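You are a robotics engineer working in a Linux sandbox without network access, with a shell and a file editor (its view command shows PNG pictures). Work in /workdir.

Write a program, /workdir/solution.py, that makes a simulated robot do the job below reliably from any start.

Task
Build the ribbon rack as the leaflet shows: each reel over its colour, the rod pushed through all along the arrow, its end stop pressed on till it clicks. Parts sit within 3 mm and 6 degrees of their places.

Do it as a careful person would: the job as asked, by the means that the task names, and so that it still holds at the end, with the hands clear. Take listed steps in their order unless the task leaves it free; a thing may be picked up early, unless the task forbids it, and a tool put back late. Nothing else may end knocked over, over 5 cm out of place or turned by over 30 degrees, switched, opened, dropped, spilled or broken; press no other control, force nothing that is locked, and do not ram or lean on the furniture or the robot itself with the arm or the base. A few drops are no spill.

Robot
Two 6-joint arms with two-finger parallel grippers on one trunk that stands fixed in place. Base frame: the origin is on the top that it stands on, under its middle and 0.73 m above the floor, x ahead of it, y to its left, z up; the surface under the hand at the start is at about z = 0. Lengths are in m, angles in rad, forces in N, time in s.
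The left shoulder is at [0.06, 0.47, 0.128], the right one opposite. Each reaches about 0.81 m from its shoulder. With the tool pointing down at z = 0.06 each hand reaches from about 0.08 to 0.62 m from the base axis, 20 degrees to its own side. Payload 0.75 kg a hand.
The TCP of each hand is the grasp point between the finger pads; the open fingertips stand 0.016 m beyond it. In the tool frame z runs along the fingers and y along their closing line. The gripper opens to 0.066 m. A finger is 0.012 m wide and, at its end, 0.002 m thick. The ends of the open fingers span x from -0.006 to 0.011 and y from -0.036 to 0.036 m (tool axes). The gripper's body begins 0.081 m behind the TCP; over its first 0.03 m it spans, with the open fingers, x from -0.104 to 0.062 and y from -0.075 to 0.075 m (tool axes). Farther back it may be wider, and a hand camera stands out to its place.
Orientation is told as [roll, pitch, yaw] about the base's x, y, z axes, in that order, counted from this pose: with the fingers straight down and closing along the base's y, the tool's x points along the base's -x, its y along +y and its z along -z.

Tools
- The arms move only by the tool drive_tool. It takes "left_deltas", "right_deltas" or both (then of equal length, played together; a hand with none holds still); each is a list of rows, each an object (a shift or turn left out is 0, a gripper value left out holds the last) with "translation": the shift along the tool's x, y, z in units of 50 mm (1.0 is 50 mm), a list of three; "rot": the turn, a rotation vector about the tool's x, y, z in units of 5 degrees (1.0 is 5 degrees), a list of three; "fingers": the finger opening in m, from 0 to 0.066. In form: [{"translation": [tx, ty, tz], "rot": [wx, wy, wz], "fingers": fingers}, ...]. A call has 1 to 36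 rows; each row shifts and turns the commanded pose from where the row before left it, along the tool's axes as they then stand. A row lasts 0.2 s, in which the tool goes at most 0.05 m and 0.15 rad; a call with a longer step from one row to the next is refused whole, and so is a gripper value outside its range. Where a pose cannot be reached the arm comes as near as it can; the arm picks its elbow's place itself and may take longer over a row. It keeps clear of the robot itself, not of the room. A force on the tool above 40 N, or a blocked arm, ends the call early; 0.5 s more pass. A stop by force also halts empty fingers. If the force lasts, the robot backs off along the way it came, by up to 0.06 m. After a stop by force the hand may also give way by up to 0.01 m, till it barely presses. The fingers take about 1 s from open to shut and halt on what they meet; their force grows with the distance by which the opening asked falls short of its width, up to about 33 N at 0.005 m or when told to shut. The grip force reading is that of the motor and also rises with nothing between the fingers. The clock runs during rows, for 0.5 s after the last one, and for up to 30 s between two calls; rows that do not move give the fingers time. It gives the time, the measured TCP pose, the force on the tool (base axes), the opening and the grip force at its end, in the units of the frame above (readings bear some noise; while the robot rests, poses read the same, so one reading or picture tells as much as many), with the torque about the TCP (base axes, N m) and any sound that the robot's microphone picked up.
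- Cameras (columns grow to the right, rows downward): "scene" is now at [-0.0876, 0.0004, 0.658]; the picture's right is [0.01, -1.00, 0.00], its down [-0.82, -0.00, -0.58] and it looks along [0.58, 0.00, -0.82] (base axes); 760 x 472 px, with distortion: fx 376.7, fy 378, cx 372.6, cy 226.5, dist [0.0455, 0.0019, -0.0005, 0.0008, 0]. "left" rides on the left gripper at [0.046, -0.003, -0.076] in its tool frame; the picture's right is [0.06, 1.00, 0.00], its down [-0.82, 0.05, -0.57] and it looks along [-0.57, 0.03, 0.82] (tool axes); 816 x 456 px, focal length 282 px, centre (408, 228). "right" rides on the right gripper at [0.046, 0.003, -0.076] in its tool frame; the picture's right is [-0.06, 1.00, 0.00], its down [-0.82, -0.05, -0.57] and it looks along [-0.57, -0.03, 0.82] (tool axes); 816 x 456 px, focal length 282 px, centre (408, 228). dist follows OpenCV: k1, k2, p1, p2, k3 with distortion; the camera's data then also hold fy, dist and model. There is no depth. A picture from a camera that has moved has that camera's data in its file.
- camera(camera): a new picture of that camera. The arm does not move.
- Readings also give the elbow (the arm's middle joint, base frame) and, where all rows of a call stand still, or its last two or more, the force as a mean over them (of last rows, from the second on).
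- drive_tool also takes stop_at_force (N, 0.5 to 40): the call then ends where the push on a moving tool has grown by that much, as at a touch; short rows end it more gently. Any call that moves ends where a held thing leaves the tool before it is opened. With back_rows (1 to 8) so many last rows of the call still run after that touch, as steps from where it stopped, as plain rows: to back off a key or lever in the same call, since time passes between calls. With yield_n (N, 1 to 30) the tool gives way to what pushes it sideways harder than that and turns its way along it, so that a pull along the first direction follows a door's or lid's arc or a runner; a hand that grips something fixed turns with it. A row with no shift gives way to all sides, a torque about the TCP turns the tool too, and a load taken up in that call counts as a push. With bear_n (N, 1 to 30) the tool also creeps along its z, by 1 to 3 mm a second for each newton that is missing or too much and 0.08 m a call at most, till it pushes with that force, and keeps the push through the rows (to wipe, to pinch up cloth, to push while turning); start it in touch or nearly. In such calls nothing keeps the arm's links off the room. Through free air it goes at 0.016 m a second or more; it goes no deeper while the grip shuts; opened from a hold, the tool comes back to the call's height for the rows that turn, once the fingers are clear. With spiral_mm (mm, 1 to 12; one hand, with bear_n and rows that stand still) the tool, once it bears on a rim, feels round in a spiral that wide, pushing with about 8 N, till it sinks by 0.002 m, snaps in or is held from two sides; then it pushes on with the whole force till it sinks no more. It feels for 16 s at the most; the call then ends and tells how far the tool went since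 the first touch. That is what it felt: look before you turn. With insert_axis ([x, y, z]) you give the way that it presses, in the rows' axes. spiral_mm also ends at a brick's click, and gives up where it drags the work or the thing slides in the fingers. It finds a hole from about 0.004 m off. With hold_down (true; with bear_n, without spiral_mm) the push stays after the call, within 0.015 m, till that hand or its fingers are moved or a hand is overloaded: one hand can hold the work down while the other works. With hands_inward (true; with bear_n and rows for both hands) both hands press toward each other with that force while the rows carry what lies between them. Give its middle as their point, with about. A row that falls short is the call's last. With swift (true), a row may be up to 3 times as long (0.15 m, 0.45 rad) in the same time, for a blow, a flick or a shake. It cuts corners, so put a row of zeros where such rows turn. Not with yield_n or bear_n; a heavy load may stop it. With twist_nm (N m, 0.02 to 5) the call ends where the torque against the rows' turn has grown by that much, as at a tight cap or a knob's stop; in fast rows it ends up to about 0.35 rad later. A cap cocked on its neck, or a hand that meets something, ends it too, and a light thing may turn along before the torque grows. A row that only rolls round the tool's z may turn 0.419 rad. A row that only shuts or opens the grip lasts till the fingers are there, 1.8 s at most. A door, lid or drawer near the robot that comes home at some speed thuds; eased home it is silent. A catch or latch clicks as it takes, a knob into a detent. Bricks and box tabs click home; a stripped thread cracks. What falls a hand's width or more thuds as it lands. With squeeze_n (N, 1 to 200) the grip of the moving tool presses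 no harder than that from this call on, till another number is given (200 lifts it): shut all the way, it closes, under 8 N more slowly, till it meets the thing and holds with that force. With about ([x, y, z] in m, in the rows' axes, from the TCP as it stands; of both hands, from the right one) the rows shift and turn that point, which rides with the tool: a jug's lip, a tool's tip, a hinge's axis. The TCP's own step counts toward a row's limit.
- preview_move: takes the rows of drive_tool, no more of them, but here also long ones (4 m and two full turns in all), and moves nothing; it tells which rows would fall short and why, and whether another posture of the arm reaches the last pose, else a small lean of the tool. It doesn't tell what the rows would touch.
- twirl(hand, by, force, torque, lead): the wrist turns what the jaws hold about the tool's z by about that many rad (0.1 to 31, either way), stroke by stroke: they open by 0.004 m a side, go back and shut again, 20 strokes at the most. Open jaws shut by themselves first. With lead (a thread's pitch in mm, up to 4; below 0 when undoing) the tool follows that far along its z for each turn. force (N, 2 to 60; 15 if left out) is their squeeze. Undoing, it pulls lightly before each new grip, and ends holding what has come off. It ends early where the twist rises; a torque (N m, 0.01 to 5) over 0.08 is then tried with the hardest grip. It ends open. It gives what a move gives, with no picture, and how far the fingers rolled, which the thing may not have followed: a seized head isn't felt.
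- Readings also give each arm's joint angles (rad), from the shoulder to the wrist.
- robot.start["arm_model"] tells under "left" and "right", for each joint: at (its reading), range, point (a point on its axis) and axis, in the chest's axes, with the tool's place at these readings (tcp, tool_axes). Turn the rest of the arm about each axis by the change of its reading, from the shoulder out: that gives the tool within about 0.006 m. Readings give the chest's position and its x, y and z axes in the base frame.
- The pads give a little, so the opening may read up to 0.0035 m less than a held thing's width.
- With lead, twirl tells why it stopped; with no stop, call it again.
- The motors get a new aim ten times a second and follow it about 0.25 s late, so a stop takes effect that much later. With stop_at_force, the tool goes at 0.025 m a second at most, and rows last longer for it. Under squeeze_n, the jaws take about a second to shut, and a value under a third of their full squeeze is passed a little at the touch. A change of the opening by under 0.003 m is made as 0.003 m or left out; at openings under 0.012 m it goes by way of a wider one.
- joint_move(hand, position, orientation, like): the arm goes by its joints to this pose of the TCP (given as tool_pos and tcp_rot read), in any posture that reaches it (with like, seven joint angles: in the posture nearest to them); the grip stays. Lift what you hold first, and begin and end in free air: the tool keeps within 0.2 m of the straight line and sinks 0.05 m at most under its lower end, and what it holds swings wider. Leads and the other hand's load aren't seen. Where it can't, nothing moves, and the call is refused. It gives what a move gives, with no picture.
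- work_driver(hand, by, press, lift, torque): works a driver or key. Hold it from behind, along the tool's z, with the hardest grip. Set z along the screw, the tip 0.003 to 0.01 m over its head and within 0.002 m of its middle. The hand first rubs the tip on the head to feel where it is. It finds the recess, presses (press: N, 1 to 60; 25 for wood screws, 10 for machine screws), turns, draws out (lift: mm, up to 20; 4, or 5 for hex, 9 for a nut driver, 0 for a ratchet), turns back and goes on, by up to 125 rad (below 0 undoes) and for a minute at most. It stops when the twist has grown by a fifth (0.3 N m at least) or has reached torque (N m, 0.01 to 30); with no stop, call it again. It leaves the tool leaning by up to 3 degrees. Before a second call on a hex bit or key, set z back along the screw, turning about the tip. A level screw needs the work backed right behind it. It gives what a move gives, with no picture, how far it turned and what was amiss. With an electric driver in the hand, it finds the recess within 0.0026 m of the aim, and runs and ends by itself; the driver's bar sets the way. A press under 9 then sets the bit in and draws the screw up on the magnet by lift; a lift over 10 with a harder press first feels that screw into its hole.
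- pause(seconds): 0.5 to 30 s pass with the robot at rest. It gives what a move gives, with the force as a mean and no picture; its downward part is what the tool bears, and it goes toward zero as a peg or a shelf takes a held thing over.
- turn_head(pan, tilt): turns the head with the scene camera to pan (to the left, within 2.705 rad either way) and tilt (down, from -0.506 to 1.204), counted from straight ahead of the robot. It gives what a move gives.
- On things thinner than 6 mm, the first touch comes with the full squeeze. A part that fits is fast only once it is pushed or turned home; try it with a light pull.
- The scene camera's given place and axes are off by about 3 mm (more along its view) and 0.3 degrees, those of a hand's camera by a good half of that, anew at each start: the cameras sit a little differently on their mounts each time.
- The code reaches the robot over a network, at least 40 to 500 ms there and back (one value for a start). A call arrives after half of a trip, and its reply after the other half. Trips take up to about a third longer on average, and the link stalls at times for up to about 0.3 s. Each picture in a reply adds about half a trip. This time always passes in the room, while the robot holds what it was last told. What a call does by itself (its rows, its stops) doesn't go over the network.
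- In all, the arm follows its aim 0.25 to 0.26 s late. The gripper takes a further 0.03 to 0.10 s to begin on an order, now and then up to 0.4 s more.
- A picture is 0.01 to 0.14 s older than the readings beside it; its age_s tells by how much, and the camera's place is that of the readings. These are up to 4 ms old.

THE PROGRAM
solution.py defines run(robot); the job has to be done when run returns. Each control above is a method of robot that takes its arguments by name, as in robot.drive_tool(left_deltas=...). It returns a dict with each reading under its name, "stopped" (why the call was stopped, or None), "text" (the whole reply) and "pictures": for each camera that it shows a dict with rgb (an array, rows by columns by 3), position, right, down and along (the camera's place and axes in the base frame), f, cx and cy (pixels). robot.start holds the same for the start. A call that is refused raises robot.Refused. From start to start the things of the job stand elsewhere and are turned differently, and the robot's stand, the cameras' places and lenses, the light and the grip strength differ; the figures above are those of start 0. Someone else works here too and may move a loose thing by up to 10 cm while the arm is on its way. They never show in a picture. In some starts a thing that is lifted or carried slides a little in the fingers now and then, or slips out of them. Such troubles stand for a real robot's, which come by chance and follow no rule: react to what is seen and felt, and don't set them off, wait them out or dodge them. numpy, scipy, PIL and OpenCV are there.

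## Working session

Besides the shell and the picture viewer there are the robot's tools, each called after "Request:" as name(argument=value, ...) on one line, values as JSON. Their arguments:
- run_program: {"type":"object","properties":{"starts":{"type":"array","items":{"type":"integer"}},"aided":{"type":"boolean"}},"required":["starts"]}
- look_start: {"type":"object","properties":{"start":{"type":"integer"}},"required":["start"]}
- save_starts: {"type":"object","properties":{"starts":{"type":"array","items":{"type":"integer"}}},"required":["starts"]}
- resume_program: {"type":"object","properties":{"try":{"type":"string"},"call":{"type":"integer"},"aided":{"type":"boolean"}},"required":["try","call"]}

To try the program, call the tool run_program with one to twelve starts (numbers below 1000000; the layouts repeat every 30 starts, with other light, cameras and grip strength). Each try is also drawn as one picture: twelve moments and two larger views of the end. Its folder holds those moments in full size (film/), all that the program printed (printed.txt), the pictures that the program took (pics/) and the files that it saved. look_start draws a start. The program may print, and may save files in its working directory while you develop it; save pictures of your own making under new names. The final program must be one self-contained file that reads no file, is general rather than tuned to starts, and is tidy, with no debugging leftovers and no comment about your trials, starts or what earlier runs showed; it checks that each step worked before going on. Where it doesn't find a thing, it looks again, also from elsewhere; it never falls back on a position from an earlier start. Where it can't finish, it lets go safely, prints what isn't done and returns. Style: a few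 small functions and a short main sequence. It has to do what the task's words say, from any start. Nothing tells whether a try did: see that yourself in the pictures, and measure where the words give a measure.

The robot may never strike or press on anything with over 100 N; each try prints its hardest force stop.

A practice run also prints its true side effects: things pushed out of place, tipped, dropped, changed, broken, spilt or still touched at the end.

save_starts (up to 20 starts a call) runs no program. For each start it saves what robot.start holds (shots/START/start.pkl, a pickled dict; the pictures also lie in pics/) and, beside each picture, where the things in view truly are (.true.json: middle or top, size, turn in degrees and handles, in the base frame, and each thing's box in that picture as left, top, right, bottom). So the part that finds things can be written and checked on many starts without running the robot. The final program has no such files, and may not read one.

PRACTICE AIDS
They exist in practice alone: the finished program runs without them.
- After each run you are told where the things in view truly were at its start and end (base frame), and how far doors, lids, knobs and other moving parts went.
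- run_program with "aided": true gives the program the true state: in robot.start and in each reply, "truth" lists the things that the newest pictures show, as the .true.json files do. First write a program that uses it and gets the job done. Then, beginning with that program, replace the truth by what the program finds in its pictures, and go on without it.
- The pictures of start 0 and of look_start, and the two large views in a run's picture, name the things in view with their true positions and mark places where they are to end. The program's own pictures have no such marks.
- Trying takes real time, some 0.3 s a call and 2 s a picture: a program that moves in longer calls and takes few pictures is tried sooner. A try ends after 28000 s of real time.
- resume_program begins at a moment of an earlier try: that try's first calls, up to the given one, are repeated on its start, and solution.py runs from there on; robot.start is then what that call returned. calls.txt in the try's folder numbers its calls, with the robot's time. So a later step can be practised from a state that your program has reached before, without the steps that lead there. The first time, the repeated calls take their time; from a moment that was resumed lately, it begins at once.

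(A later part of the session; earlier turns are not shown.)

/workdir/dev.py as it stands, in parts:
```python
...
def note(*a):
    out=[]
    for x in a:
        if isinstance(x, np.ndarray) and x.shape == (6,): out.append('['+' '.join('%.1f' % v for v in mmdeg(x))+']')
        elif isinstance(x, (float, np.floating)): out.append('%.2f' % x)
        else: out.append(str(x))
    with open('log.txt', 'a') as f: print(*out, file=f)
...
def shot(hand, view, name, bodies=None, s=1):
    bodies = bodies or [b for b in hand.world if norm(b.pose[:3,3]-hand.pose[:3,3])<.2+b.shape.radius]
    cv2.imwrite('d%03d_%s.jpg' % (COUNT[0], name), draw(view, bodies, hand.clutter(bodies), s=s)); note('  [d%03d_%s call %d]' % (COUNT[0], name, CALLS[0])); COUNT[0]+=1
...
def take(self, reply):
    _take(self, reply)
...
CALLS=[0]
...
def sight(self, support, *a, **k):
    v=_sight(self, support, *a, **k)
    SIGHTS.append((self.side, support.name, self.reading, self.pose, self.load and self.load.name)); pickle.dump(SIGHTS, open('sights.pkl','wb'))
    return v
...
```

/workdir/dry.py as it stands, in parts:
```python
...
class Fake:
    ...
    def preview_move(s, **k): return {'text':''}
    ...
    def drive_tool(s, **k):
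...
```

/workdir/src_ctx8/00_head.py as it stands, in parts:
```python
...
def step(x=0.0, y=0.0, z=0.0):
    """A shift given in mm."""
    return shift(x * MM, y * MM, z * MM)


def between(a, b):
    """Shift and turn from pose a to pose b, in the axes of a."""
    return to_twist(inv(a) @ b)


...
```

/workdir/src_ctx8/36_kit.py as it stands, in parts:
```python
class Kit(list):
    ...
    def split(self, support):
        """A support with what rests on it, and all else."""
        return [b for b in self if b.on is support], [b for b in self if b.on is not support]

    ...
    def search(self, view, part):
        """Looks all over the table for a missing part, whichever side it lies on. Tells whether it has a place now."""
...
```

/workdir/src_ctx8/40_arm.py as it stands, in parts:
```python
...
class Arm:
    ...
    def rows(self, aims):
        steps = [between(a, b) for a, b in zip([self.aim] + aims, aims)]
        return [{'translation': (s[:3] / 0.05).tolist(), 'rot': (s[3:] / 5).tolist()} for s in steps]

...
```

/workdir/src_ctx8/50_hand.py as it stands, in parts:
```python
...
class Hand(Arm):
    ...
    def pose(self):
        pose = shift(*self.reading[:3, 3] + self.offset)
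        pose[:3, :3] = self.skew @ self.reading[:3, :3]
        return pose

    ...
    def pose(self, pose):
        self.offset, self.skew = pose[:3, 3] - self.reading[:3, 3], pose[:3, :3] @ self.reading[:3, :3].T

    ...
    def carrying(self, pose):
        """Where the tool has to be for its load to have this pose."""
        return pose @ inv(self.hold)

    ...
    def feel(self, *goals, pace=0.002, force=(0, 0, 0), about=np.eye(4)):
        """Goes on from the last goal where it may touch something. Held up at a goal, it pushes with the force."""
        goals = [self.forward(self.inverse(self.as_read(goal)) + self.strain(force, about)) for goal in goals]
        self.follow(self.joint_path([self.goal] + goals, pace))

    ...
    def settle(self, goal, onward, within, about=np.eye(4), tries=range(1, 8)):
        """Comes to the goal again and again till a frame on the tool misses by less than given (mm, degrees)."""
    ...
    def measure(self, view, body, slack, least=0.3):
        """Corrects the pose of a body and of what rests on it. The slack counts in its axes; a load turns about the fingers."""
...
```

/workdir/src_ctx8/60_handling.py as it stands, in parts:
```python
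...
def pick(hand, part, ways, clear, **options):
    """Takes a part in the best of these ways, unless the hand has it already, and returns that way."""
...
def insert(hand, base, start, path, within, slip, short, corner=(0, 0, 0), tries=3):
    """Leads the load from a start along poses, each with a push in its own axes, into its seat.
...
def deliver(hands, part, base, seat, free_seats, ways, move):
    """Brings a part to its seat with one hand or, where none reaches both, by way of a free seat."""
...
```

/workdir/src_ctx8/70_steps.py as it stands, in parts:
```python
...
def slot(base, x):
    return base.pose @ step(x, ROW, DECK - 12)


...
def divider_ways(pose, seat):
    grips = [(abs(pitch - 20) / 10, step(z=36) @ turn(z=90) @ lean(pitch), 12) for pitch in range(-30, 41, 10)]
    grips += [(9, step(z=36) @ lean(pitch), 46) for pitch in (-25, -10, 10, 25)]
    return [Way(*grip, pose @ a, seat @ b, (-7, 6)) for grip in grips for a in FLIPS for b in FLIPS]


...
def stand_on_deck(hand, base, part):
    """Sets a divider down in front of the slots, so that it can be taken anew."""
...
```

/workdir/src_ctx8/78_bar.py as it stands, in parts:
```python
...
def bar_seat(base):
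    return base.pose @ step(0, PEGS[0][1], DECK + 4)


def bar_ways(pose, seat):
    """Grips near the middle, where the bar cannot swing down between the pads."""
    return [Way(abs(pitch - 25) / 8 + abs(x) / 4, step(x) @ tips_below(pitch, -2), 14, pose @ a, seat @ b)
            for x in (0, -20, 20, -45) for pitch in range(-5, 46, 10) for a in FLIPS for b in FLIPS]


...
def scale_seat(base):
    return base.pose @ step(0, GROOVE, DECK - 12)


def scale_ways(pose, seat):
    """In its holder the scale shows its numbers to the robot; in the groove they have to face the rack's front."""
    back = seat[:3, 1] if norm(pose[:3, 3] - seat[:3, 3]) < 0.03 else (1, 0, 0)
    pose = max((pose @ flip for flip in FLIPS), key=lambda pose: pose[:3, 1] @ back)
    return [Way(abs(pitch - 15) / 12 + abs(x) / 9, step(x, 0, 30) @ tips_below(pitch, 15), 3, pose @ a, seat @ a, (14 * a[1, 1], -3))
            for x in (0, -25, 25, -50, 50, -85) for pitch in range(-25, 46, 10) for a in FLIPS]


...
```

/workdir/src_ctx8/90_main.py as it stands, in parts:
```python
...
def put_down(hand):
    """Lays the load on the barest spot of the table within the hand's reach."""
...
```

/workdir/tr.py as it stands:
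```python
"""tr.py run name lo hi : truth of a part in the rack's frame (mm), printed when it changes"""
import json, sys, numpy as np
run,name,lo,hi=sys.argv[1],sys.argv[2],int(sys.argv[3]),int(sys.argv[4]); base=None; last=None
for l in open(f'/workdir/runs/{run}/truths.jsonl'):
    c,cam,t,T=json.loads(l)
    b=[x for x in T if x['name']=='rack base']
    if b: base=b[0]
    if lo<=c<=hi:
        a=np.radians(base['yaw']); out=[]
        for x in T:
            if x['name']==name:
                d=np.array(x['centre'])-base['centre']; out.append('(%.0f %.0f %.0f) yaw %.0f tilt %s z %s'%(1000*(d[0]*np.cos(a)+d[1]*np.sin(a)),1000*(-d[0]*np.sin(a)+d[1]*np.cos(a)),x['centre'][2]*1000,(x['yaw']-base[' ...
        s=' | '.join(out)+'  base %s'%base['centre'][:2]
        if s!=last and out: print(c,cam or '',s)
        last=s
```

```bash
cd /workdir; python3 tr.py 050_start66 'guide bar' 110 180; python3 tr.py 050_start66 'brass inch scale' 190 250;  python3 tr.py 050_start66 'divider' 20 90 | cut -c1-160 | grep -v scene | head -40; grep -n "_in call" runs/050_start66/log.txt; grep -n -i "spiral" runs/050_start66/calls.txt | cut -c1-600 | head -5
```

```text
110  (304 196 5) yaw -66 tilt 0 z [0.0, 0.01]  base [0.348, -0.061]
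111  (301 196 26) yaw -66 tilt 1 z [0.018, 0.033]  base [0.348, -0.061]
112  (298 195 118) yaw -64 tilt 3 z [0.108, 0.128]  base [0.348, -0.061]
113  (190 -35 119) yaw -16 tilt 3 z [0.108, 0.129]  base [0.348, -0.061]
114  (-4 -27 85) yaw -1 tilt 3 z [0.075, 0.096]  base [0.348, -0.061]
116  (5 -27 75) yaw -1 tilt 13 z [0.042, 0.107]  base [0.348, -0.061]
119  (-0 -26 74) yaw -1 tilt 13 z [0.041, 0.107]  base [0.348, -0.061]
121  (-0 -26 74) yaw -1 tilt 13 z [0.041, 0.106]  base [0.348, -0.061]
123  (1 -26 74) yaw -1 tilt 14 z [0.04, 0.107]  base [0.348, -0.061]
124  (6 -32 95) yaw 0 tilt 12 z [0.064, 0.126]  base [0.348, -0.061]
125  (11 -27 70) yaw 0 tilt 20 z [0.022, 0.118]  base [0.348, -0.061]
126  (11 -23 60) yaw 3 tilt 16 z [0.022, 0.098]  base [0.348, -0.061]
128  (12 -23 93) yaw 3 tilt 15 z [0.057, 0.13]  base [0.348, -0.061]
129  (6 -30 83) yaw 1 tilt 15 z [0.047, 0.118]  base [0.348, -0.061]
130 right (6 -30 82) yaw 1 tilt 14 z [0.047, 0.118]  base [0.348, -0.061]
131  (-1 -26 104) yaw 0 tilt 12 z [0.073, 0.134]  base [0.348, -0.061]
132  (9 -25 69) yaw 0 tilt 15 z [0.033, 0.105]  base [0.348, -0.061]
133  (1 -27 97) yaw 0 tilt 12 z [0.065, 0.128]  base [0.348, -0.061]
134  (4 -27 76) yaw 0 tilt 14 z [0.042, 0.11]  base [0.348, -0.061]
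135  (-0 -27 96) yaw 0 tilt 12 z [0.066, 0.126]  base [0.348, -0.061]
136  (4 -27 80) yaw 0 tilt 13 z [0.047, 0.112]  base [0.348, -0.061]
137  (-1 -27 96) yaw 0 tilt 11 z [0.067, 0.126]  base [0.348, -0.061]
138  (2 -26 82) yaw 0 tilt 12 z [0.051, 0.114]  base [0.348, -0.061]
139  (4 -22 59) yaw -2 tilt 6 z [0.041, 0.077]  base [0.348, -0.061]
141  (1 -31 77) yaw -1 tilt 7 z [0.058, 0.096]  base [0.348, -0.061]
142  (5 -36 81) yaw 0 tilt 7 z [0.063, 0.099]  base [0.348, -0.061]
144  (3 -36 85) yaw 0 tilt 6 z [0.067, 0.102]  base [0.348, -0.061]
145  (7 -34 71) yaw 0 tilt 7 z [0.052, 0.091]  base [0.348, -0.061]
146  (4 -30 90) yaw -1 tilt 5 z [0.074, 0.106]  base [0.348, -0.061]
147  (7 -30 78) yaw -1 tilt 6 z [0.06, 0.095]  base [0.348, -0.061]
148  (0 -34 92) yaw 0 tilt 5 z [0.077, 0.108]  base [0.348, -0.061]
149  (6 -28 82) yaw -1 tilt 6 z [0.065, 0.099]  base [0.348, -0.061]
150  (1 -32 94) yaw 0 tilt 5 z [0.079, 0.109]  base [0.348, -0.061]
151  (6 -28 83) yaw -1 tilt 6 z [0.067, 0.1]  base [0.348, -0.061]
152  (8 -23 59) yaw -1 tilt 6 z [0.043, 0.076]  base [0.348, -0.061]
154  (1 -29 86) yaw -1 tilt 5 z [0.07, 0.102]  base [0.348, -0.061]
155  (1 -24 91) yaw -1 tilt 5 z [0.075, 0.106]  base [0.348, -0.061]
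156 right (1 -24 91) yaw -1 tilt 5 z [0.076, 0.107]  base [0.348, -0.061]
157  (-2 -28 93) yaw -2 tilt 5 z [0.077, 0.109]  base [0.348, -0.061]
158  (2 -26 83) yaw -3 tilt 6 z [0.066, 0.1]  base [0.348, -0.061]
159  (-1 -25 95) yaw -2 tilt 5 z [0.08, 0.111]  base [0.348, -0.061]
160  (2 -25 84) yaw -2 tilt 6 z [0.068, 0.101]  base [0.348, -0.061]
161  (-0 -25 95) yaw -2 tilt 5 z [0.08, 0.11]  base [0.348, -0.061]
162  (3 -24 85) yaw -1 tilt 5 z [0.068, 0.101]  base [0.348, -0.061]
163  (1 -24 95) yaw -2 tilt 5 z [0.08, 0.11]  base [0.348, -0.061]
164  (3 -25 84) yaw -2 tilt 6 z [0.067, 0.101]  base [0.348, -0.061]
165  (9 -17 59) yaw -1 tilt 4 z [0.045, 0.074]  base [0.348, -0.061]
166 right (9 -16 59) yaw -1 tilt 4 z [0.045, 0.074]  base [0.348, -0.061]
167  (15 -12 84) yaw -1 tilt 5 z [0.069, 0.1]  base [0.348, -0.061]
168  (114 -231 60) yaw -3 tilt 8 z [0.037, 0.082]  base [0.348, -0.061]
169  (112 -229 37) yaw -4 tilt 7 z [0.017, 0.058]  base [0.348, -0.061]
170  (114 -236 5) yaw -4 tilt 0 z [0.0, 0.01]  base [0.348, -0.061]
190  (38 -147 19) yaw -20 tilt 0 z [0.004, 0.034]  base [0.348, -0.061]
191  (39 -144 19) yaw -20 tilt 1 z [0.004, 0.034]  base [0.348, -0.061]
192  (40 -144 31) yaw -20 tilt 1 z [0.016, 0.047]  base [0.348, -0.061]
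193  (41 -146 118) yaw -19 tilt 0 z [0.102, 0.134]  base [0.348, -0.061]
194  (-4 -49 67) yaw -2 tilt 1 z [0.051, 0.082]  base [0.348, -0.061]
196  (3 -44 40) yaw -1 tilt 0 z [0.025, 0.055]  base [0.348, -0.061]
198  (1 -44 44) yaw 0 tilt 1 z [0.028, 0.061]  base [0.348, -0.061]
199  (3 -44 37) yaw -1 tilt 0 z [0.022, 0.052]  base [0.348, -0.061]
200  (-1 -45 48) yaw 0 tilt 1 z [0.032, 0.064]  base [0.348, -0.061]
201  (1 -46 38) yaw 0 tilt 0 z [0.022, 0.053]  base [0.348, -0.061]
202  (-2 -45 48) yaw 0 tilt 1 z [0.032, 0.065]  base [0.348, -0.061]
203  (0 -46 40) yaw 0 tilt 0 z [0.024, 0.055]  base [0.348, -0.061]
204  (0 -48 27) yaw 0 tilt 2 z [0.01, 0.045]  base [0.348, -0.061]
206  (-6 -47 63) yaw -1 tilt 2 z [0.047, 0.078]  base [0.348, -0.061]
207  (-7 -53 56) yaw 0 tilt 1 z [0.04, 0.071]  base [0.348, -0.061]
208 right (-7 -53 55) yaw 0 tilt 1 z [0.04, 0.071]  base [0.348, -0.061]
209  (-9 -54 56) yaw 0 tilt 1 z [0.04, 0.072]  base [0.348, -0.061]
210  (-8 -50 51) yaw -1 tilt 1 z [0.035, 0.068]  base [0.348, -0.061]
211  (-4 -47 50) yaw -1 tilt 2 z [0.033, 0.068]  base [0.348, -0.061]
212  (-3 -49 44) yaw -1 tilt 2 z [0.026, 0.062]  base [0.348, -0.061]
213  (-10 -52 63) yaw 0 tilt 2 z [0.048, 0.078]  base [0.348, -0.061]
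214  (-2 -50 43) yaw -1 tilt 2 z [0.024, 0.061]  base [0.348, -0.061]
215  (-8 -51 60) yaw 0 tilt 2 z [0.044, 0.076]  base [0.348, -0.061]
216  (-2 -48 41) yaw -1 tilt 2 z [0.023, 0.06]  base [0.348, -0.061]
217  (1 -49 25) yaw 0 tilt 2 z [0.01, 0.04]  base [0.348, -0.061]
219  (-2 -60 39) yaw 1 tilt 1 z [0.024, 0.055]  base [0.342, -0.063]
220  (-2 -61 35) yaw 0 tilt 2 z [0.017, 0.052]  base [0.342, -0.063]
222  (-3 -65 44) yaw 1 tilt 2 z [0.028, 0.061]  base [0.342, -0.063]
223  (3 -62 28) yaw 0 tilt 3 z [0.01, 0.046]  base [0.342, -0.063]
224  (-0 -57 46) yaw 1 tilt 2 z [0.03, 0.063]  base [0.342, -0.063]
225  (2 -54 37) yaw 1 tilt 2 z [0.022, 0.052]  base [0.342, -0.063]
226  (1 -52 49) yaw 0 tilt 1 z [0.033, 0.065]  base [0.342, -0.063]
227  (2 -50 37) yaw 0 tilt 1 z [0.022, 0.053]  base [0.342, -0.063]
228  (2 -47 49) yaw 0 tilt 1 z [0.033, 0.065]  base [0.342, -0.063]
229  (2 -49 39) yaw 0 tilt 1 z [0.023, 0.054]  base [0.342, -0.063]
230  (1 -48 25) yaw 0 tilt 1 z [0.01, 0.04]  base [0.342, -0.063]
232  (-6 -45 59) yaw 1 tilt 0 z [0.044, 0.075]  base [0.342, -0.063]
233  (-7 -47 58) yaw 1 tilt 0 z [0.043, 0.073]  base [0.342, -0.063]
234 right (-7 -47 57) yaw 1 tilt 0 z [0.042, 0.072]  base [0.342, -0.063]
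235  (-7 -44 58) yaw 0 tilt 0 z [0.042, 0.073]  base [0.342, -0.063]
236  (3 -31 50) yaw 0 tilt 1 z [0.034, 0.065]  base [0.342, -0.063]
237  (-8 -47 57) yaw 1 tilt 0 z [0.041, 0.072]  base [0.342, -0.063]
238  (4 -37 44) yaw 1 tilt 1 z [0.027, 0.062]  base [0.342, -0.063]
239  (-6 -46 61) yaw 1 tilt 0 z [0.045, 0.076]  base [0.342, -0.063]
240  (3 -39 42) yaw 0 tilt 2 z [0.024, 0.06]  base [0.342, -0.063]
241  (-4 -48 56) yaw 0 tilt 1 z [0.04, 0.072]  base [0.342, -0.063]
242  (3 -41 42) yaw 0 tilt 2 z [0.024, 0.06]  base [0.342, -0.063]
243  (-6 -48 31) yaw 0 tilt 4 z [0.01, 0.052]  base [0.342, -0.063]
245  (-7 -44 58) yaw 0 tilt 4 z [0.035, 0.081]  base [0.342, -0.063]
20  (-380 -180 37) yaw -23 tilt 0 z [0.006, 0.067] | (-340 -197 37) yaw -23 tilt 0 z [0.006, 0.067] | (-299 -214 37) yaw -23 tilt 0 z [0.006, 0.067] | (-259 -23
21  (-380 -180 37) yaw -23 tilt 0 z [0.006, 0.067] | (-340 -197 37) yaw -23 tilt 0 z [0.006, 0.067] | (-299 -214 37) yaw -23 tilt 0 z [0.006, 0.067] | (-259 -23
22  (-380 -180 37) yaw -23 tilt 0 z [0.006, 0.067] | (-340 -197 37) yaw -23 tilt 0 z [0.006, 0.067] | (-299 -214 37) yaw -23 tilt 0 z [0.006, 0.067] | (-259 -23
23  (-380 -180 37) yaw -23 tilt 0 z [0.006, 0.067] | (-340 -197 37) yaw -23 tilt 0 z [0.006, 0.067] | (-299 -214 37) yaw -23 tilt 0 z [0.006, 0.067] | (-259 -23
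24  (-380 -180 37) yaw -23 tilt 0 z [0.006, 0.067] | (-340 -197 37) yaw -23 tilt 0 z [0.006, 0.067] | (-299 -214 37) yaw -23 tilt 0 z [0.006, 0.067] | (-259 -23
25 right (-380 -180 37) yaw -23 tilt 0 z [0.006, 0.067] | (-340 -197 37) yaw -23 tilt 0 z [0.006, 0.067] | (-299 -214 37) yaw -23 tilt 0 z [0.006, 0.067] | (-25
26  (-380 -180 37) yaw -23 tilt 0 z [0.006, 0.067] | (-340 -197 37) yaw -23 tilt 0 z [0.006, 0.067] | (-299 -214 37) yaw -23 tilt 0 z [0.006, 0.067] | (-259 -23
28  (-380 -180 37) yaw -23 tilt 0 z [0.006, 0.067] | (-340 -197 37) yaw -23 tilt 0 z [0.006, 0.067] | (-299 -214 37) yaw -23 tilt 0 z [0.006, 0.067] | (-259 -23
29  (-380 -180 37) yaw -23 tilt 0 z [0.006, 0.067] | (-340 -197 37) yaw -23 tilt 0 z [0.006, 0.067] | (-299 -214 37) yaw -23 tilt 0 z [0.006, 0.067] | (-259 -23
30  (-380 -180 37) yaw -23 tilt 0 z [0.006, 0.067] | (-340 -197 37) yaw -23 tilt 0 z [0.006, 0.067] | (-299 -214 37) yaw -23 tilt 0 z [0.006, 0.067] | (-259 -23
31  (-380 -180 37) yaw -23 tilt 0 z [0.006, 0.067] | (-340 -197 37) yaw -23 tilt 0 z [0.006, 0.067] | (-299 -214 37) yaw -23 tilt 0 z [0.006, 0.067] | (-259 -23
32  (-380 -180 37) yaw -23 tilt 0 z [0.006, 0.067] | (-340 -197 37) yaw -23 tilt 0 z [0.006, 0.067] | (-299 -214 37) yaw -23 tilt 0 z [0.006, 0.067] | (-259 -23
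34  (-383 -173 37) yaw -24 tilt 0 z [0.006, 0.067] | (-343 -191 37) yaw -24 tilt 0 z [0.006, 0.067] | (-303 -209 37) yaw -24 tilt 0 z [0.006, 0.067] | (-263 -22
35  (-383 -173 37) yaw -24 tilt 0 z [0.006, 0.067] | (-343 -191 37) yaw -24 tilt 0 z [0.006, 0.067] | (-303 -209 37) yaw -24 tilt 0 z [0.006, 0.067] | (-263 -22
37  (-383 -173 37) yaw -24 tilt 0 z [0.006, 0.067] | (-343 -191 37) yaw -24 tilt 0 z [0.006, 0.067] | (-303 -209 37) yaw -24 tilt 0 z [0.006, 0.067] | (-263 -22
38  (-383 -173 37) yaw -24 tilt 0 z [0.006, 0.067] | (-343 -191 37) yaw -24 tilt 0 z [0.006, 0.067] | (-303 -209 37) yaw -24 tilt 0 z [0.006, 0.067] | (-263 -22
39  (-383 -173 37) yaw -24 tilt 0 z [0.006, 0.067] | (-343 -191 37) yaw -24 tilt 0 z [0.006, 0.067] | (-303 -209 37) yaw -24 tilt 0 z [0.006, 0.067] | (-263 -22
40  (-383 -173 37) yaw -24 tilt 0 z [0.006, 0.067] | (-343 -191 37) yaw -24 tilt 0 z [0.006, 0.067] | (-303 -209 37) yaw -24 tilt 0 z [0.006, 0.067] | (-263 -22
41  (-383 -173 37) yaw -24 tilt 0 z [0.006, 0.067] | (-343 -191 37) yaw -24 tilt 0 z [0.006, 0.067] | (-303 -209 37) yaw -24 tilt 0 z [0.006, 0.067] | (-263 -22
42  (-383 -173 37) yaw -24 tilt 0 z [0.006, 0.067] | (-343 -191 37) yaw -24 tilt 0 z [0.006, 0.067] | (-303 -209 37) yaw -24 tilt 0 z [0.006, 0.067] | (-263 -22
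43  (-383 -173 37) yaw -24 tilt 0 z [0.006, 0.067] | (-343 -191 37) yaw -24 tilt 0 z [0.006, 0.067] | (-303 -209 37) yaw -24 tilt 0 z [0.006, 0.067] | (-263 -22
45  (-383 -173 37) yaw -24 tilt 0 z [0.006, 0.067] | (-343 -191 37) yaw -24 tilt 0 z [0.006, 0.067] | (-303 -209 37) yaw -24 tilt 0 z [0.006, 0.067] | (-263 -22
46  (-383 -173 37) yaw -24 tilt 0 z [0.006, 0.067] | (-343 -191 37) yaw -24 tilt 0 z [0.006, 0.067] | (-303 -209 37) yaw -24 tilt 0 z [0.006, 0.067] | (-263 -22
48  (-383 -173 37) yaw -24 tilt 0 z [0.006, 0.067] | (-343 -191 37) yaw -24 tilt 0 z [0.006, 0.067] | (-303 -209 37) yaw -24 tilt 0 z [0.006, 0.067] | (-263 -22
49  (-383 -173 37) yaw -24 tilt 0 z [0.006, 0.067] | (-343 -191 37) yaw -24 tilt 0 z [0.006, 0.067] | (-303 -209 37) yaw -24 tilt 0 z [0.006, 0.067] | (-263 -22
50  (-383 -173 37) yaw -24 tilt 0 z [0.006, 0.067] | (-343 -191 37) yaw -24 tilt 0 z [0.006, 0.067] | (-303 -209 37) yaw -24 tilt 0 z [0.006, 0.067] | (-263 -22
51  (-383 -173 37) yaw -24 tilt 0 z [0.006, 0.067] | (-343 -191 37) yaw -24 tilt 0 z [0.006, 0.067] | (-303 -209 37) yaw -24 tilt 0 z [0.006, 0.067] | (-263 -22
52  (-383 -173 37) yaw -24 tilt 0 z [0.006, 0.067] | (-343 -191 37) yaw -24 tilt 0 z [0.006, 0.067] | (-303 -209 37) yaw -24 tilt 0 z [0.006, 0.067] | (-263 -22
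54  (-383 -173 37) yaw -24 tilt 0 z [0.006, 0.067] | (-343 -191 37) yaw -24 tilt 0 z [0.006, 0.067] | (-303 -209 37) yaw -24 tilt 0 z [0.006, 0.067] | (-263 -22
55  (-383 -173 37) yaw -24 tilt 0 z [0.006, 0.067] | (-343 -191 37) yaw -24 tilt 0 z [0.006, 0.067] | (-303 -209 37) yaw -24 tilt 0 z [0.006, 0.067] | (-263 -22
57  (-383 -173 37) yaw -24 tilt 0 z [0.006, 0.067] | (-343 -191 37) yaw -24 tilt 0 z [0.006, 0.067] | (-303 -209 37) yaw -24 tilt 0 z [0.006, 0.067] | (-263 -22
58  (-383 -173 37) yaw -24 tilt 0 z [0.006, 0.067] | (-343 -191 37) yaw -24 tilt 0 z [0.006, 0.067] | (-303 -209 37) yaw -24 tilt 0 z [0.006, 0.067] | (-263 -22
59  (-383 -173 37) yaw -24 tilt 0 z [0.006, 0.067] | (-343 -191 37) yaw -24 tilt 0 z [0.006, 0.067] | (-303 -209 37) yaw -24 tilt 0 z [0.006, 0.067] | (-263 -22
60  (-383 -173 37) yaw -24 tilt 0 z [0.006, 0.067] | (-343 -191 37) yaw -24 tilt 0 z [0.006, 0.067] | (-303 -209 37) yaw -24 tilt 0 z [0.006, 0.067] | (-263 -22
61  (-386 -168 37) yaw -25 tilt 0 z [0.006, 0.067] | (-346 -187 37) yaw -25 tilt 0 z [0.006, 0.067] | (-306 -205 37) yaw -25 tilt 0 z [0.006, 0.067] | (-266 -22
63  (-391 -164 37) yaw -26 tilt 0 z [0.006, 0.067] | (-351 -183 37) yaw -26 tilt 0 z [0.006, 0.067] | (-312 -202 37) yaw -26 tilt 0 z [0.006, 0.067] | (-272 -22
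64  (-391 -164 37) yaw -26 tilt 0 z [0.006, 0.067] | (-351 -183 37) yaw -26 tilt 0 z [0.006, 0.067] | (-312 -202 37) yaw -26 tilt 0 z [0.006, 0.067] | (-272 -22
66  (-391 -164 37) yaw -26 tilt 0 z [0.006, 0.067] | (-351 -183 37) yaw -26 tilt 0 z [0.006, 0.067] | (-312 -202 37) yaw -26 tilt 0 z [0.006, 0.067] | (-272 -22
67  (-391 -164 37) yaw -26 tilt 0 z [0.006, 0.067] | (-351 -183 37) yaw -26 tilt 0 z [0.006, 0.067] | (-312 -202 37) yaw -26 tilt 0 z [0.006, 0.067] | (-272 -22
68  (-391 -164 37) yaw -26 tilt 0 z [0.006, 0.067] | (-351 -183 37) yaw -26 tilt 0 z [0.006, 0.067] | (-312 -202 37) yaw -26 tilt 0 z [0.006, 0.067] | (-272 -22
46:  [d002_in call 33]
63:  [d003_in call 44]
78:  [d004_in call 53]
92:  [d005_in call 62]
112:  [d006_in call 75]
133:  [d007_in call 88]
169:  [d009_in call 127]
189:  [d010_in call 140]
209:  [d011_in call 153]
229:  [d012_in call 166]
270:  [d014_in call 205]
290:  [d015_in call 218]
311:  [d016_in call 231]
332:  [d017_in call 244]
```

```bash
cd /workdir; cat > solution.py <<'EOF'
import sys; sys.path.insert(0,'/workdir')
import dev
from dev import *
rng=np.random.default_rng(1)
def spiral(hand, force, wide):
    down = hand.pose[:3,:3].T @ np.array([0,0,-1.])
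    t0=hand.reply['time']; before=hand.reading; key=hand.side+'_deltas'
    hand.take(hand.robot.drive_tool(**{key:[{}]*3}, bear_n=force, spiral_mm=wide, insert_axis=down.tolist()))
    txt=' | '.join(l for l in hand.reply['text'].split('\n') if not l.startswith(('left_','right_','chest','head','time')))
    note('  SPIRAL %.1f s'%(hand.reply['time']-t0), (hand.reading[:3,3]-before[:3,3])*1000, txt[:300])
    if not hand.reply['stopped']:
        note('   PREVIEW', hand.robot.preview_move(**{key:[{}]})['text'][:300].replace('\n',' | '))
        hand.take(hand.robot.drive_tool(**{key:[{'translation':(down*0.04).tolist()}]*8}, stop_at_force=0.5))
        note('   RESET', hand.reply['stopped'], (hand.reading[:3,3]-before[:3,3])*1000, hand.force)
    hand.aim=hand.goal=hand.reading
def trials(hand, base, seat, top, n, within, slip, short, wide=4):
    part=hand.load
    hand.fly(hand.carrying(step(z=25+top) @ seat))
    hand.measure(hand.sight(base, FIRST_LOOK), part, slip)
    for i in range(n):
        off=rng.normal(size=2)*0.7*(i>0)
        start=seat @ step(*off, top)
        hand.move(hand.carrying(step(z=4) @ start), pace=0.008)
        hand.measure(hand.sight(base), part, slip)
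        hand.settle(hand.carrying(start), hand.carrying(step(z=-8) @ start), within, hand.hold, tries=range(4))
        note(' START', part.name, off, between(seat, part.pose), CALLS[0])
        hand.feel(hand.carrying(step(z=1-top) @ start), pace=0.002)
        note('  DOWN', between(seat, part.pose), hand.force, CALLS[0])
        for k in range(2):
            if part.pose[2,3] < seat[2,3]+short*MM: break
            spiral(hand, 8, wide)
            note('  THEN', between(seat, part.pose), hand.force, CALLS[0])
        view=hand.sight(base); hand.measure(view, part, slip); shot(hand, view, 'in')
        note(' RESULT', part.name, between(seat, part.pose), hand.force)
        hand.feel(step(z=top+6) @ hand.pose, pace=0.004)
def div(hands, kit, part, x, free):
    def move(hand, part, base, seat):
        way = pick(hand, part, divider_ways(part.pose, seat), 45, gap=12)
        trials(hand, base, way.put_as, 17, 6, (0.8, 1, 2.5, 1, 1, 0.5), (1, 0.5, 0.2, 1, 0.5, 0.5), 4)
        stand_on_deck(hand, base, part)
    deliver(hands, part, kit.base, slot(kit.base, x), [], divider_ways, move)
def bar(hands, kit):
    def move(hand, part, base, seat):
        way = pick(hand, part, bar_ways(part.pose, seat), 20)
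        trials(hand, base, way.put_as, 23, 5, (1.2, 0.7, 2, 2, 0.6, 0.25), (1, 0.3, 1, 0.3, 4, 0.5), 4)
        put_down(hand)
    deliver(hands, kit.bar, kit.base, bar_seat(kit.base), [], bar_ways, move)
def scale(hands, kit):
    def move(hand, part, base, seat):
        way = pick(hand, part, scale_ways(part.pose, seat), 25, gap=14)
        trials(hand, base, way.put_as, 18, 5, (1, 0.8, 2, 1, 0.6, 0.25), (0.01, 0.3, 0.01, 0.5, 2, 0.5), 4)
        raise SystemExit
    deliver(hands, kit.scale, kit.base, scale_seat(kit.base), [], scale_ways, move)
_steps=dev.steps
def some(kit):
    s=_steps(kit); return [('bar', bar), ('divider', div, *s[2][2:]), ('scale', scale)]
dev.steps=some
dev.TRIES=1
_run=run
def run(robot):
    try: _run(robot)
    except SystemExit: pass
EOF
cat > tq.py <<'EOF'
"""tq.py run : key log lines with the truth of the held part at that call"""
import json, sys, re, numpy as np
run=sys.argv[1]; TR={}; base=None
for l in open(f'/workdir/runs/{run}/truths.jsonl'):
    c,cam,t,T=json.loads(l); b=[x for x in T if x['name']=='rack base']
    if b: base=b[0]
    TR[c]=(base,T)
def tru(c,name):
    base,T=TR.get(c,(None,[])); 
    if not base: return ''
    a=np.radians(base['yaw']); out=[]
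    for x in T:
        if name in x['name']:
            d=np.array(x['centre'])-base['centre']; out.append((np.hypot(*d[:2]),'   T(%.0f %.0f %.0f) yaw %.0f tilt %s %s'%(1000*(d[0]*np.cos(a)+d[1]*np.sin(a)),1000*(-d[0]*np.sin(a)+d[1]*np.cos(a)),x['centre'][2]*1000,(x['yaw']-base['yaw']+90)%180-90,x.get('tilt'),x.get('foot_top_z'))))
    return min(out)[1] if out else ''
name=''
for l in open(f'/workdir/runs/{run}/log.txt'):
    l=l.rstrip()
    if re.search('START|DOWN|THEN|SPIRAL|RESET|PREVIEW|TROUBLE',l):
        if 'START' in l: name=l.split()[1]
        m=re.search(r' (\d+)$',l)
        print(l[:200], tru(int(m.group(1)),name) if m else '')
EOF
```

```text
(no output)
```

Request:
run_program(starts=[66,64,74], aided=true)

```text
start 66: the program ran to its end; ended at 257 s after 98 calls; force stops 1, the hardest at 44 N; side effects: none; picture: runs/051_start66/film.png
truly, at the start (base frame, m): rack base middle [0.344, -0.059, 0.021], turned -97.0 degrees; divider middle [0.212, 0.34, 0.037], turned -120.0 degrees; divider middle [0.19, 0.302, 0.037], turned -120.0 degrees; divider middle [0.168, 0.264, 0.037], turned -120.0 degrees; divider middle [0.146, 0.226, 0.037], turned -120.0 degrees; divider middle [0.124, 0.188, 0.037], turned -120.0 degrees; divider middle [0.102, 0.15, 0.037], turned -120.0 degrees; red ribbon reel middle [0.342, 0.229, 0.034], turned -4.0 degrees; yellow ribbon reel middle [0.353, 0.394, 0.034], turned -4.0 degrees; green ribbon reel middle [0.338, 0.174, 0.034], turned -4.0 degrees; blue ribbon reel middle [0.346, 0.284, 0.034], turned -4.0 degrees; purple ribbon reel middle [0.349, 0.339, 0.034], turned -4.0 degrees; reel rod middle [0.216, -0.407, 0.025], turned 2.0 degrees; guide bar middle [0.522,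 -0.377, 0.005], turned -160.0 degrees; brass inch scale middle [0.199, -0.089, 0.019], turned -114.0 degrees; black end stop middle [0.267, -0.403, 0.016], turned -178.0 degrees
truly, at the end (base frame, m): rack base middle [0.339, -0.066, 0.021], turned -96.0 degrees; divider middle [0.212, 0.34, 0.037], turned -120.0 degrees; divider middle [0.19, 0.302, 0.037], turned -120.0 degrees; divider middle [0.168, 0.264, 0.037], turned -120.0 degrees; divider middle [0.146, 0.226, 0.037], turned -120.0 degrees; divider middle [0.124, 0.188, 0.037], turned -120.0 degrees; divider middle [0.102, 0.15, 0.037], turned -120.0 degrees; red ribbon reel middle [0.342, 0.229, 0.034], turned -4.0 degrees; yellow ribbon reel middle [0.353, 0.394, 0.034], turned -4.0 degrees; green ribbon reel middle [0.338, 0.174, 0.034], turned -4.0 degrees; blue ribbon reel middle [0.346, 0.284, 0.034], turned -4.0 degrees; purple ribbon reel middle [0.349, 0.339, 0.034], turned -4.0 degrees; reel rod middle [0.216, -0.407, 0.025], turned 2.0 degrees; guide bar middle [0.354, -0.405, 0.005], turned -99.0 degrees; brass inch scale middle [0.199, -0.089, 0.019], turned -114.0 degrees; black end stop middle [0.267, -0.403, 0.016], turned -178.0 degrees
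bar: the right arm was stopped: stopped in row 3 (right hand): the force on the tool passed its limit at 44 N (the readings are from after the stop); the commanded pose is now the measured one
Not done: bar, divider, scale (the right arm was stopped: stopped in row 3 (right hand): the force on the tool passed its limit at 44 N (the readings are from after the stop); the commanded pose is now the measured one).

start 64: the program ran to its end; ended at 74 s after 29 calls; force stops 0; side effects: none; picture: runs/051_start64/film.png
truly, at the start (base frame, m): rack base middle [0.398, -0.056, 0.021], turned -75.0 degrees; divider middle [0.241, 0.324, 0.037], turned -113.0 degrees; divider middle [0.224, 0.284, 0.037], turned -113.0 degrees; divider middle [0.206, 0.244, 0.037], turned -113.0 degrees; divider middle [0.189, 0.203, 0.037], turned -113.0 degrees; divider middle [0.171, 0.163, 0.037], turned -113.0 degrees; divider middle [0.154, 0.122, 0.037], turned -113.0 degrees; red ribbon reel middle [0.438, 0.229, 0.034], turned 1.0 degrees; yellow ribbon reel middle [0.435, 0.394, 0.034], turned 1.0 degrees; green ribbon reel middle [0.438, 0.174, 0.034], turned 1.0 degrees; blue ribbon reel middle [0.437, 0.284, 0.034], turned 1.0 degrees; purple ribbon reel middle [0.436, 0.339, 0.034], turned 1.0 degrees; reel rod middle [0.231, -0.362, 0.025], turned -15.0 degrees; guide bar middle [0.505, -0.412, 0.005], turned -98.0 degrees; brass inch scale middle [0.223, -0.114, 0.019], turned -66.0 degrees; black end stop middle [0.28, -0.373, 0.016], turned 165.0 degrees
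truly, at the end (base frame, m): rack base middle [0.398, -0.056, 0.021], turned -75.0 degrees; divider middle [0.241, 0.324, 0.037], turned -113.0 degrees; divider middle [0.224, 0.284, 0.037], turned -113.0 degrees; divider middle [0.206, 0.244, 0.037], turned -113.0 degrees; divider middle [0.189, 0.203, 0.037], turned -113.0 degrees; divider middle [0.171, 0.163, 0.037], turned -113.0 degrees; divider middle [0.154, 0.122, 0.037], turned -113.0 degrees; red ribbon reel middle [0.438, 0.229, 0.034], turned 1.0 degrees; yellow ribbon reel middle [0.435, 0.394, 0.034], turned 1.0 degrees; green ribbon reel middle [0.438, 0.174, 0.034], turned 1.0 degrees; blue ribbon reel middle [0.437, 0.284, 0.034], turned 1.0 degrees; purple ribbon reel middle [0.436, 0.339, 0.034], turned 1.0 degrees; reel rod middle [0.231, -0.362, 0.025], turned -15.0 degrees; guide bar middle [0.504, -0.41, 0.005], turned -96.0 degrees; brass inch scale middle [0.223, -0.114, 0.019], turned -66.0 degrees; black end stop middle [0.28, -0.373, 0.016], turned 165.0 degrees
bar: the right arm was stopped: stopped in row 4 (right hand): the held thing left the tool; the commanded pose is now the measured one
Not done: bar, divider, scale (the right arm was stopped: stopped in row 4 (right hand): the held thing left the tool; the commanded pose is now the measured one).

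start 74: the program ran to its end; ended at 67 s after 19 calls; force stops 0; side effects: none; picture: runs/051_start74/film.png
truly, at the start (base frame, m): rack base middle [0.277, -0.065, 0.021], turned 105.0 degrees; divider middle [0.092, 0.309, 0.037], turned -93.0 degrees; divider middle [0.089, 0.265, 0.037], turned -93.0 degrees; divider middle [0.087, 0.221, 0.037], turned -93.0 degrees; divider middle [0.085, 0.177, 0.037], turned -93.0 degrees; divider middle [0.082, 0.133, 0.037], turned -93.0 degrees; divider middle [0.08, 0.089, 0.037], turned -93.0 degrees; red ribbon reel middle [0.324, 0.235, 0.034], turned -9.0 degrees; yellow ribbon reel middle [0.349, 0.398, 0.034], turned -9.0 degrees; green ribbon reel middle [0.316, 0.181, 0.034], turned -9.0 degrees; blue ribbon reel middle [0.332, 0.29, 0.034], turned -9.0 degrees; purple ribbon reel middle [0.341, 0.344, 0.034], turned -9.0 degrees; reel rod middle [0.187, -0.406, 0.025], turned 8.0 degrees; guide bar middle [0.371, -0.366, 0.005], turned -80.0 degrees; brass inch scale middle [0.106, -0.058, 0.019], turned -108.0 degrees; black end stop middle [0.238, -0.397, 0.016], turned -172.0 degrees
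truly, at the end (base frame, m): rack base middle [0.277, -0.065, 0.021], turned 105.0 degrees; divider middle [0.092, 0.309, 0.037], turned -93.0 degrees; divider middle [0.089, 0.265, 0.037], turned -93.0 degrees; divider middle [0.087, 0.221, 0.037], turned -93.0 degrees; divider middle [0.085, 0.177, 0.037], turned -93.0 degrees; divider middle [0.082, 0.133, 0.037], turned -93.0 degrees; divider middle [0.08, 0.089, 0.037], turned -93.0 degrees; red ribbon reel middle [0.324, 0.235, 0.034], turned -9.0 degrees; yellow ribbon reel middle [0.349, 0.398, 0.034], turned -9.0 degrees; green ribbon reel middle [0.316, 0.181, 0.034], turned -9.0 degrees; blue ribbon reel middle [0.332, 0.29, 0.034], turned -9.0 degrees; purple ribbon reel middle [0.341, 0.344, 0.034], turned -9.0 degrees; reel rod middle [0.187, -0.406, 0.025], turned 8.0 degrees; guide bar middle [0.371, -0.366, 0.005], turned -80.0 degrees; brass inch scale middle [0.106, -0.058, 0.019], turned -108.0 degrees; black end stop middle [0.238, -0.397, 0.016], turned -172.0 degrees
bar: the guide bar is not where it was
Not done: bar, divider, scale (the guide bar is not where it was).
```

```bash
cd /workdir; python3 tq.py 051_start66; echo; cut -c1-220 runs/051_start64/log.txt | tail -22; python3 tr.py 051_start64 'guide bar' 10 30; echo; cut -c1-220 runs/051_start74/log.txt | tail -14; ls runs/051_start74/*.jpg
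```

```text
 START guide bar [0. 0.] [0.4 0.1 22.5 -0.2 0.0 0.1] 29    T(-3 -29 53) yaw 0 tilt 1 [0.047, 0.058]
  DOWN [4.9 -1.2 16.0 -0.5 -1.6 -0.1] [-1.6 -4.7 21.5] 30    T(-6 -26 47) yaw 0 tilt 0 [0.042, 0.052]
  SPIRAL 16.8 s [ 1.2 -1.4 -2.9] right joints allow a turn about the tool's z of: [3.491, -2.443] | the right tool went since the first touch: [0.0014, -0.0012, -0.0027] 
   PREVIEW every row is in reach 
   RESET stopped in row 2 (right hand): the force on the tool changed by as much as was asked; the commanded pose now lies on the row's line, as far along as the tool got [ 1.2 -1.4 -3. ] [-1.1 -2.8 - 
  THEN [3.6 -2.4 13.0 -0.1 -1.5 0.6] [-1.1 -2.8 -0.4] 33    T(-4 -25 47) yaw 1 tilt 0 [0.042, 0.052]
  SPIRAL 14.4 s [ -5.7  12.8 -10. ] right joints allow a turn about the tool's z of: [3.491, -2.443] | the right tool went since the first touch: [-0.0074, 0.0105, -0.0103] | stopped in row 3 (right h 
  THEN [15.8 4.6 3.0 -0.5 -2.0 0.1] [3.2 5.8 0.8] 34    T(-16 -31 40) yaw 0 tilt 4 [0.025, 0.055]
 START guide bar [ 0.231 -0.912] [0.5 -0.9 24.7 -0.1 -0.2 -0.1] 44    T(-2 -28 57) yaw 1 tilt 3 [0.046, 0.068]
  DOWN [3.7 -2.0 14.7 -0.5 -1.5 -0.3] [-3.8 -4.9 17.1] 45    T(-5 -26 47) yaw 1 tilt 0 [0.042, 0.052]
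  SPIRAL 8.3 s [ -2.9  -5.7 -16.5] right joints allow a turn about the tool's z of: [3.491, -2.443] | the right tool went since the first touch: [-0.0027, -0.0057, -0.0163] | stopped in row 3 (right h 
  THEN [-2.5 0.4 -1.9 0.1 -0.6 0.1] [-1.5 -3.9 -0.6] 46    T(-0 -28 31) yaw 0 tilt 0 [0.026, 0.036]
 START guide bar [0.634 0.312] [0.9 0.7 22.9 -0.1 -0.2 0.0] 54    T(-3 -28 54) yaw -1 tilt 0 [0.048, 0.059]
  DOWN [1.3 -0.3 9.8 0.2 -0.3 -0.2] [-4.6 -6.2 15.8] 55    T(-1 -27 45) yaw 0 tilt 2 [0.039, 0.05]
  SPIRAL 2.9 s [ -1.   0. -10.] right joints allow a turn about the tool's z of: [3.491, -2.443] | the right tool went since the first touch: [-0.0007, -0.0002, -0.0097] | stopped in row 3 (right hand 
  THEN [1.2 0.7 -0.2 0.2 -0.2 -0.0] [-1.8 -4.3 -0.4] 56    T(-1 -28 35) yaw 0 tilt 2 [0.029, 0.04]
 START guide bar [-0.376  0.407] [-0.1 0.7 22.9 0.1 -0.0 0.2] 62    T(-0 -28 54) yaw 0 tilt 2 [0.049, 0.06]
  DOWN [0.5 0.6 3.7 0.1 -0.3 0.3] [-0.3  0.2  8.9] 63    T(-1 -28 35) yaw 0 tilt 1 [0.029, 0.041]
 START guide bar [0.255 0.206] [0.9 0.1 22.1 0.1 0.1 0.1] 71    T(-1 -28 53) yaw -1 tilt 1 [0.048, 0.058]
  DOWN [0.9 0.4 4.3 0.0 -0.1 0.1] [-0.3  0.1 10.3] 72    T(-1 -28 35) yaw 0 tilt 1 [0.029, 0.041]
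  SPIRAL 16.7 s [-2.5 -4.6 -0.1] right joints allow a turn about the tool's z of: [3.491, -2.443] | the right tool went since the first touch: [-0.0024, -0.0049, 0.0] 
   PREVIEW every row is in reach 
   RESET stopped in row 1 (right hand): the force on the tool changed by as much as was asked; the commanded pose now lies on the row's line, as far along as the tool got [-2.5 -4.6 -0.1] [-3.4 -2.7 - 
  THEN [-3.8 2.3 4.3 -0.2 -0.6 -0.3] [-3.4 -2.7 -1.7] 75    T(-0 -28 35) yaw 0 tilt 2 [0.027, 0.043]
  SPIRAL 17.4 s [-3.2 -1.9 -0.2] right joints allow a turn about the tool's z of: [3.491, -2.443] | the right tool went since the first touch: [-0.0034, -0.0019, 0.0001] 
   PREVIEW every row is in reach 
   RESET stopped in row 2 (right hand): the force on the tool changed by as much as was asked; the commanded pose now lies on the row's line, as far along as the tool got [-3.3 -1.8 -0.2] [-2.3 -2.4 - 
  THEN [-5.8 5.4 4.1 -0.2 -1.8 0.5] [-2.3 -2.4 -1.2] 78    T(-1 -28 35) yaw 0 tilt 1 [0.028, 0.042]
TROUBLE bar the right arm was stopped: stopped in row 3 (right hand): the force on the tool passed its limit at 44 N (the readings are from after the stop); the commanded pose is now the measured one 

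  measure right guide bar 0.67 244 [-0.0 0.0 -0.0 0.0 -0.0 0.0]
  [d001_pick call 13]
     back [0.1, 0.16, 0.27, 0.27, -0.36, 0.15]
     forth [0.11, -0.06, 0.49, -0.06, -0.32, 0.34] [[0.08, 0.11, 0.0, -0.04, -0.48, 0.11], [0.07, -0.04, 0.54, 0.19, 0.0, 0.24]]
   settle 0 [0.9 -1.5 1.5 -0.0 -0.1 0.1]
     back [-0.01, 0.17, -0.02, -0.16, 0.04, -0.13]
     forth [-0.15, 0.25, -0.27, 0.34, 0.4, -0.42] [[-0.0, 0.2, -0.01, 0.15, -0.26, 0.04], [0.07, 0.1, 0.39, 0.1, 0.02, 0.0]]
   settle 1 [-0.1 -0.5 1.1 0.6 0.1 -0.2]
  at part [0.7 1.1 -0.0 -0.1 -0.1 -0.0]
  hold 13.00 [-0.9 0.0 0.7 0.0 0.2 0.0]
   STOPPED 22 stopped in row 4 (right hand): the held thing left the tool; the commanded pose is now the measured one
time: 59.4
left_tool_pos: [0.2999, 0.4, 0.256]
left_tcp_rot: [0.003, 0.014, 0.0]
left_contact_force: [0.8, -0.1, -0.4]
left_torque: [0.02, 0.04, -0.04]
left_gripper_width: 0.066
left_finger_force: 0.0
left_joint angles: [0.284, -0.347, 0.0, 1.834, 0.0, 1.67, 0.283]
left_elbow: [0.016, 0.4829, 0.43]

TROUBLE bar the right arm was stopped: stopped in row 4 (right hand): the held thing left the tool; the commanded pose is now the measured one
10  (372 11 5) yaw -23 tilt 0 z [0.0, 0.01]  base [0.398, -0.056]
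20  (372 12 5) yaw -23 tilt 0 z [0.0, 0.01]  base [0.398, -0.056]
21  (371 12 19) yaw -23 tilt 0 z [0.014, 0.025]  base [0.398, -0.056]
22  (369 11 5) yaw -21 tilt 0 z [0.0, 0.01]  base [0.398, -0.056]

   find reel tray 5358 0.74 0.74 0.69 0.70
[[-0.38 -0.36 -0.39 -0.69 -0.44]
 [-0.77 -0.48 -0.41 -0.4  -0.47]
 [-0.44 -0.73 -0.46 -0.36 -0.35]
 [-0.5  -0.38 -0.37 -0.5  -0.73]
 [-0.37 -0.46 -0.74 -0.39 -0.34]]
   find reel tray 78 0.78 0.78 0.55 0.78
  [d000_scene call 5]
SAVED bar after call 5 time 4.70
PLAN guide bar [('right', 16, 0)]
 WAY right 16.00 0.00 3.00 14 [3.0, 22.0, 112.0, 32.0, 53.0, -118.0] [50.0, 33.0, 88.0, 28.0, 47.0, -72.0]
  sight right guide bar 0.25 226 [-5.2 0.7 -4.9 -0.3 -1.3 -0.3]
  [d001_lost call 12]
TROUBLE bar the guide bar is not where it was
runs/051_start74/d000_scene.jpg
runs/051_start74/d001_lost.jpg
```

View /workdir/runs/051_start74/d001_lost.jpg

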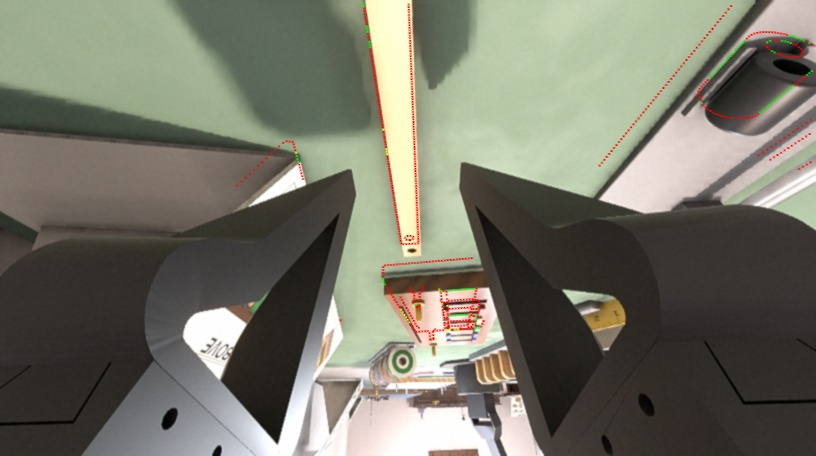

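```bash
cd /workdir; grep -h "sight .* guide bar" runs/04[6-9]*/log.txt runs/05*/log.txt | awk '{print $5}' | sort -n | tr '\n' ' '; ls runs/051_start74/pics | head -20
```

```text
0.25 0.38 0.50 0.51 0.52 0.53 0.54 0.57 0.60 0.60 0.61 0.62 0.62 0.62 0.63 0.63 0.63 0.63 0.64 0.64 0.66 0.66 0.67 0.67 0.67 0.68 0.68 0.68 0.70 0.72 0.72 0.73 0.74 0.74 0.76 0.77 0.77 0.80 0.81 000_left.json
000_left.png
000_right.json
000_right.png
000_scene.json
000_scene.png
002_left.json
002_left.png
004_right.json
004_right.png
006_scene.json
006_scene.png
015_right.json
015_right.png
```

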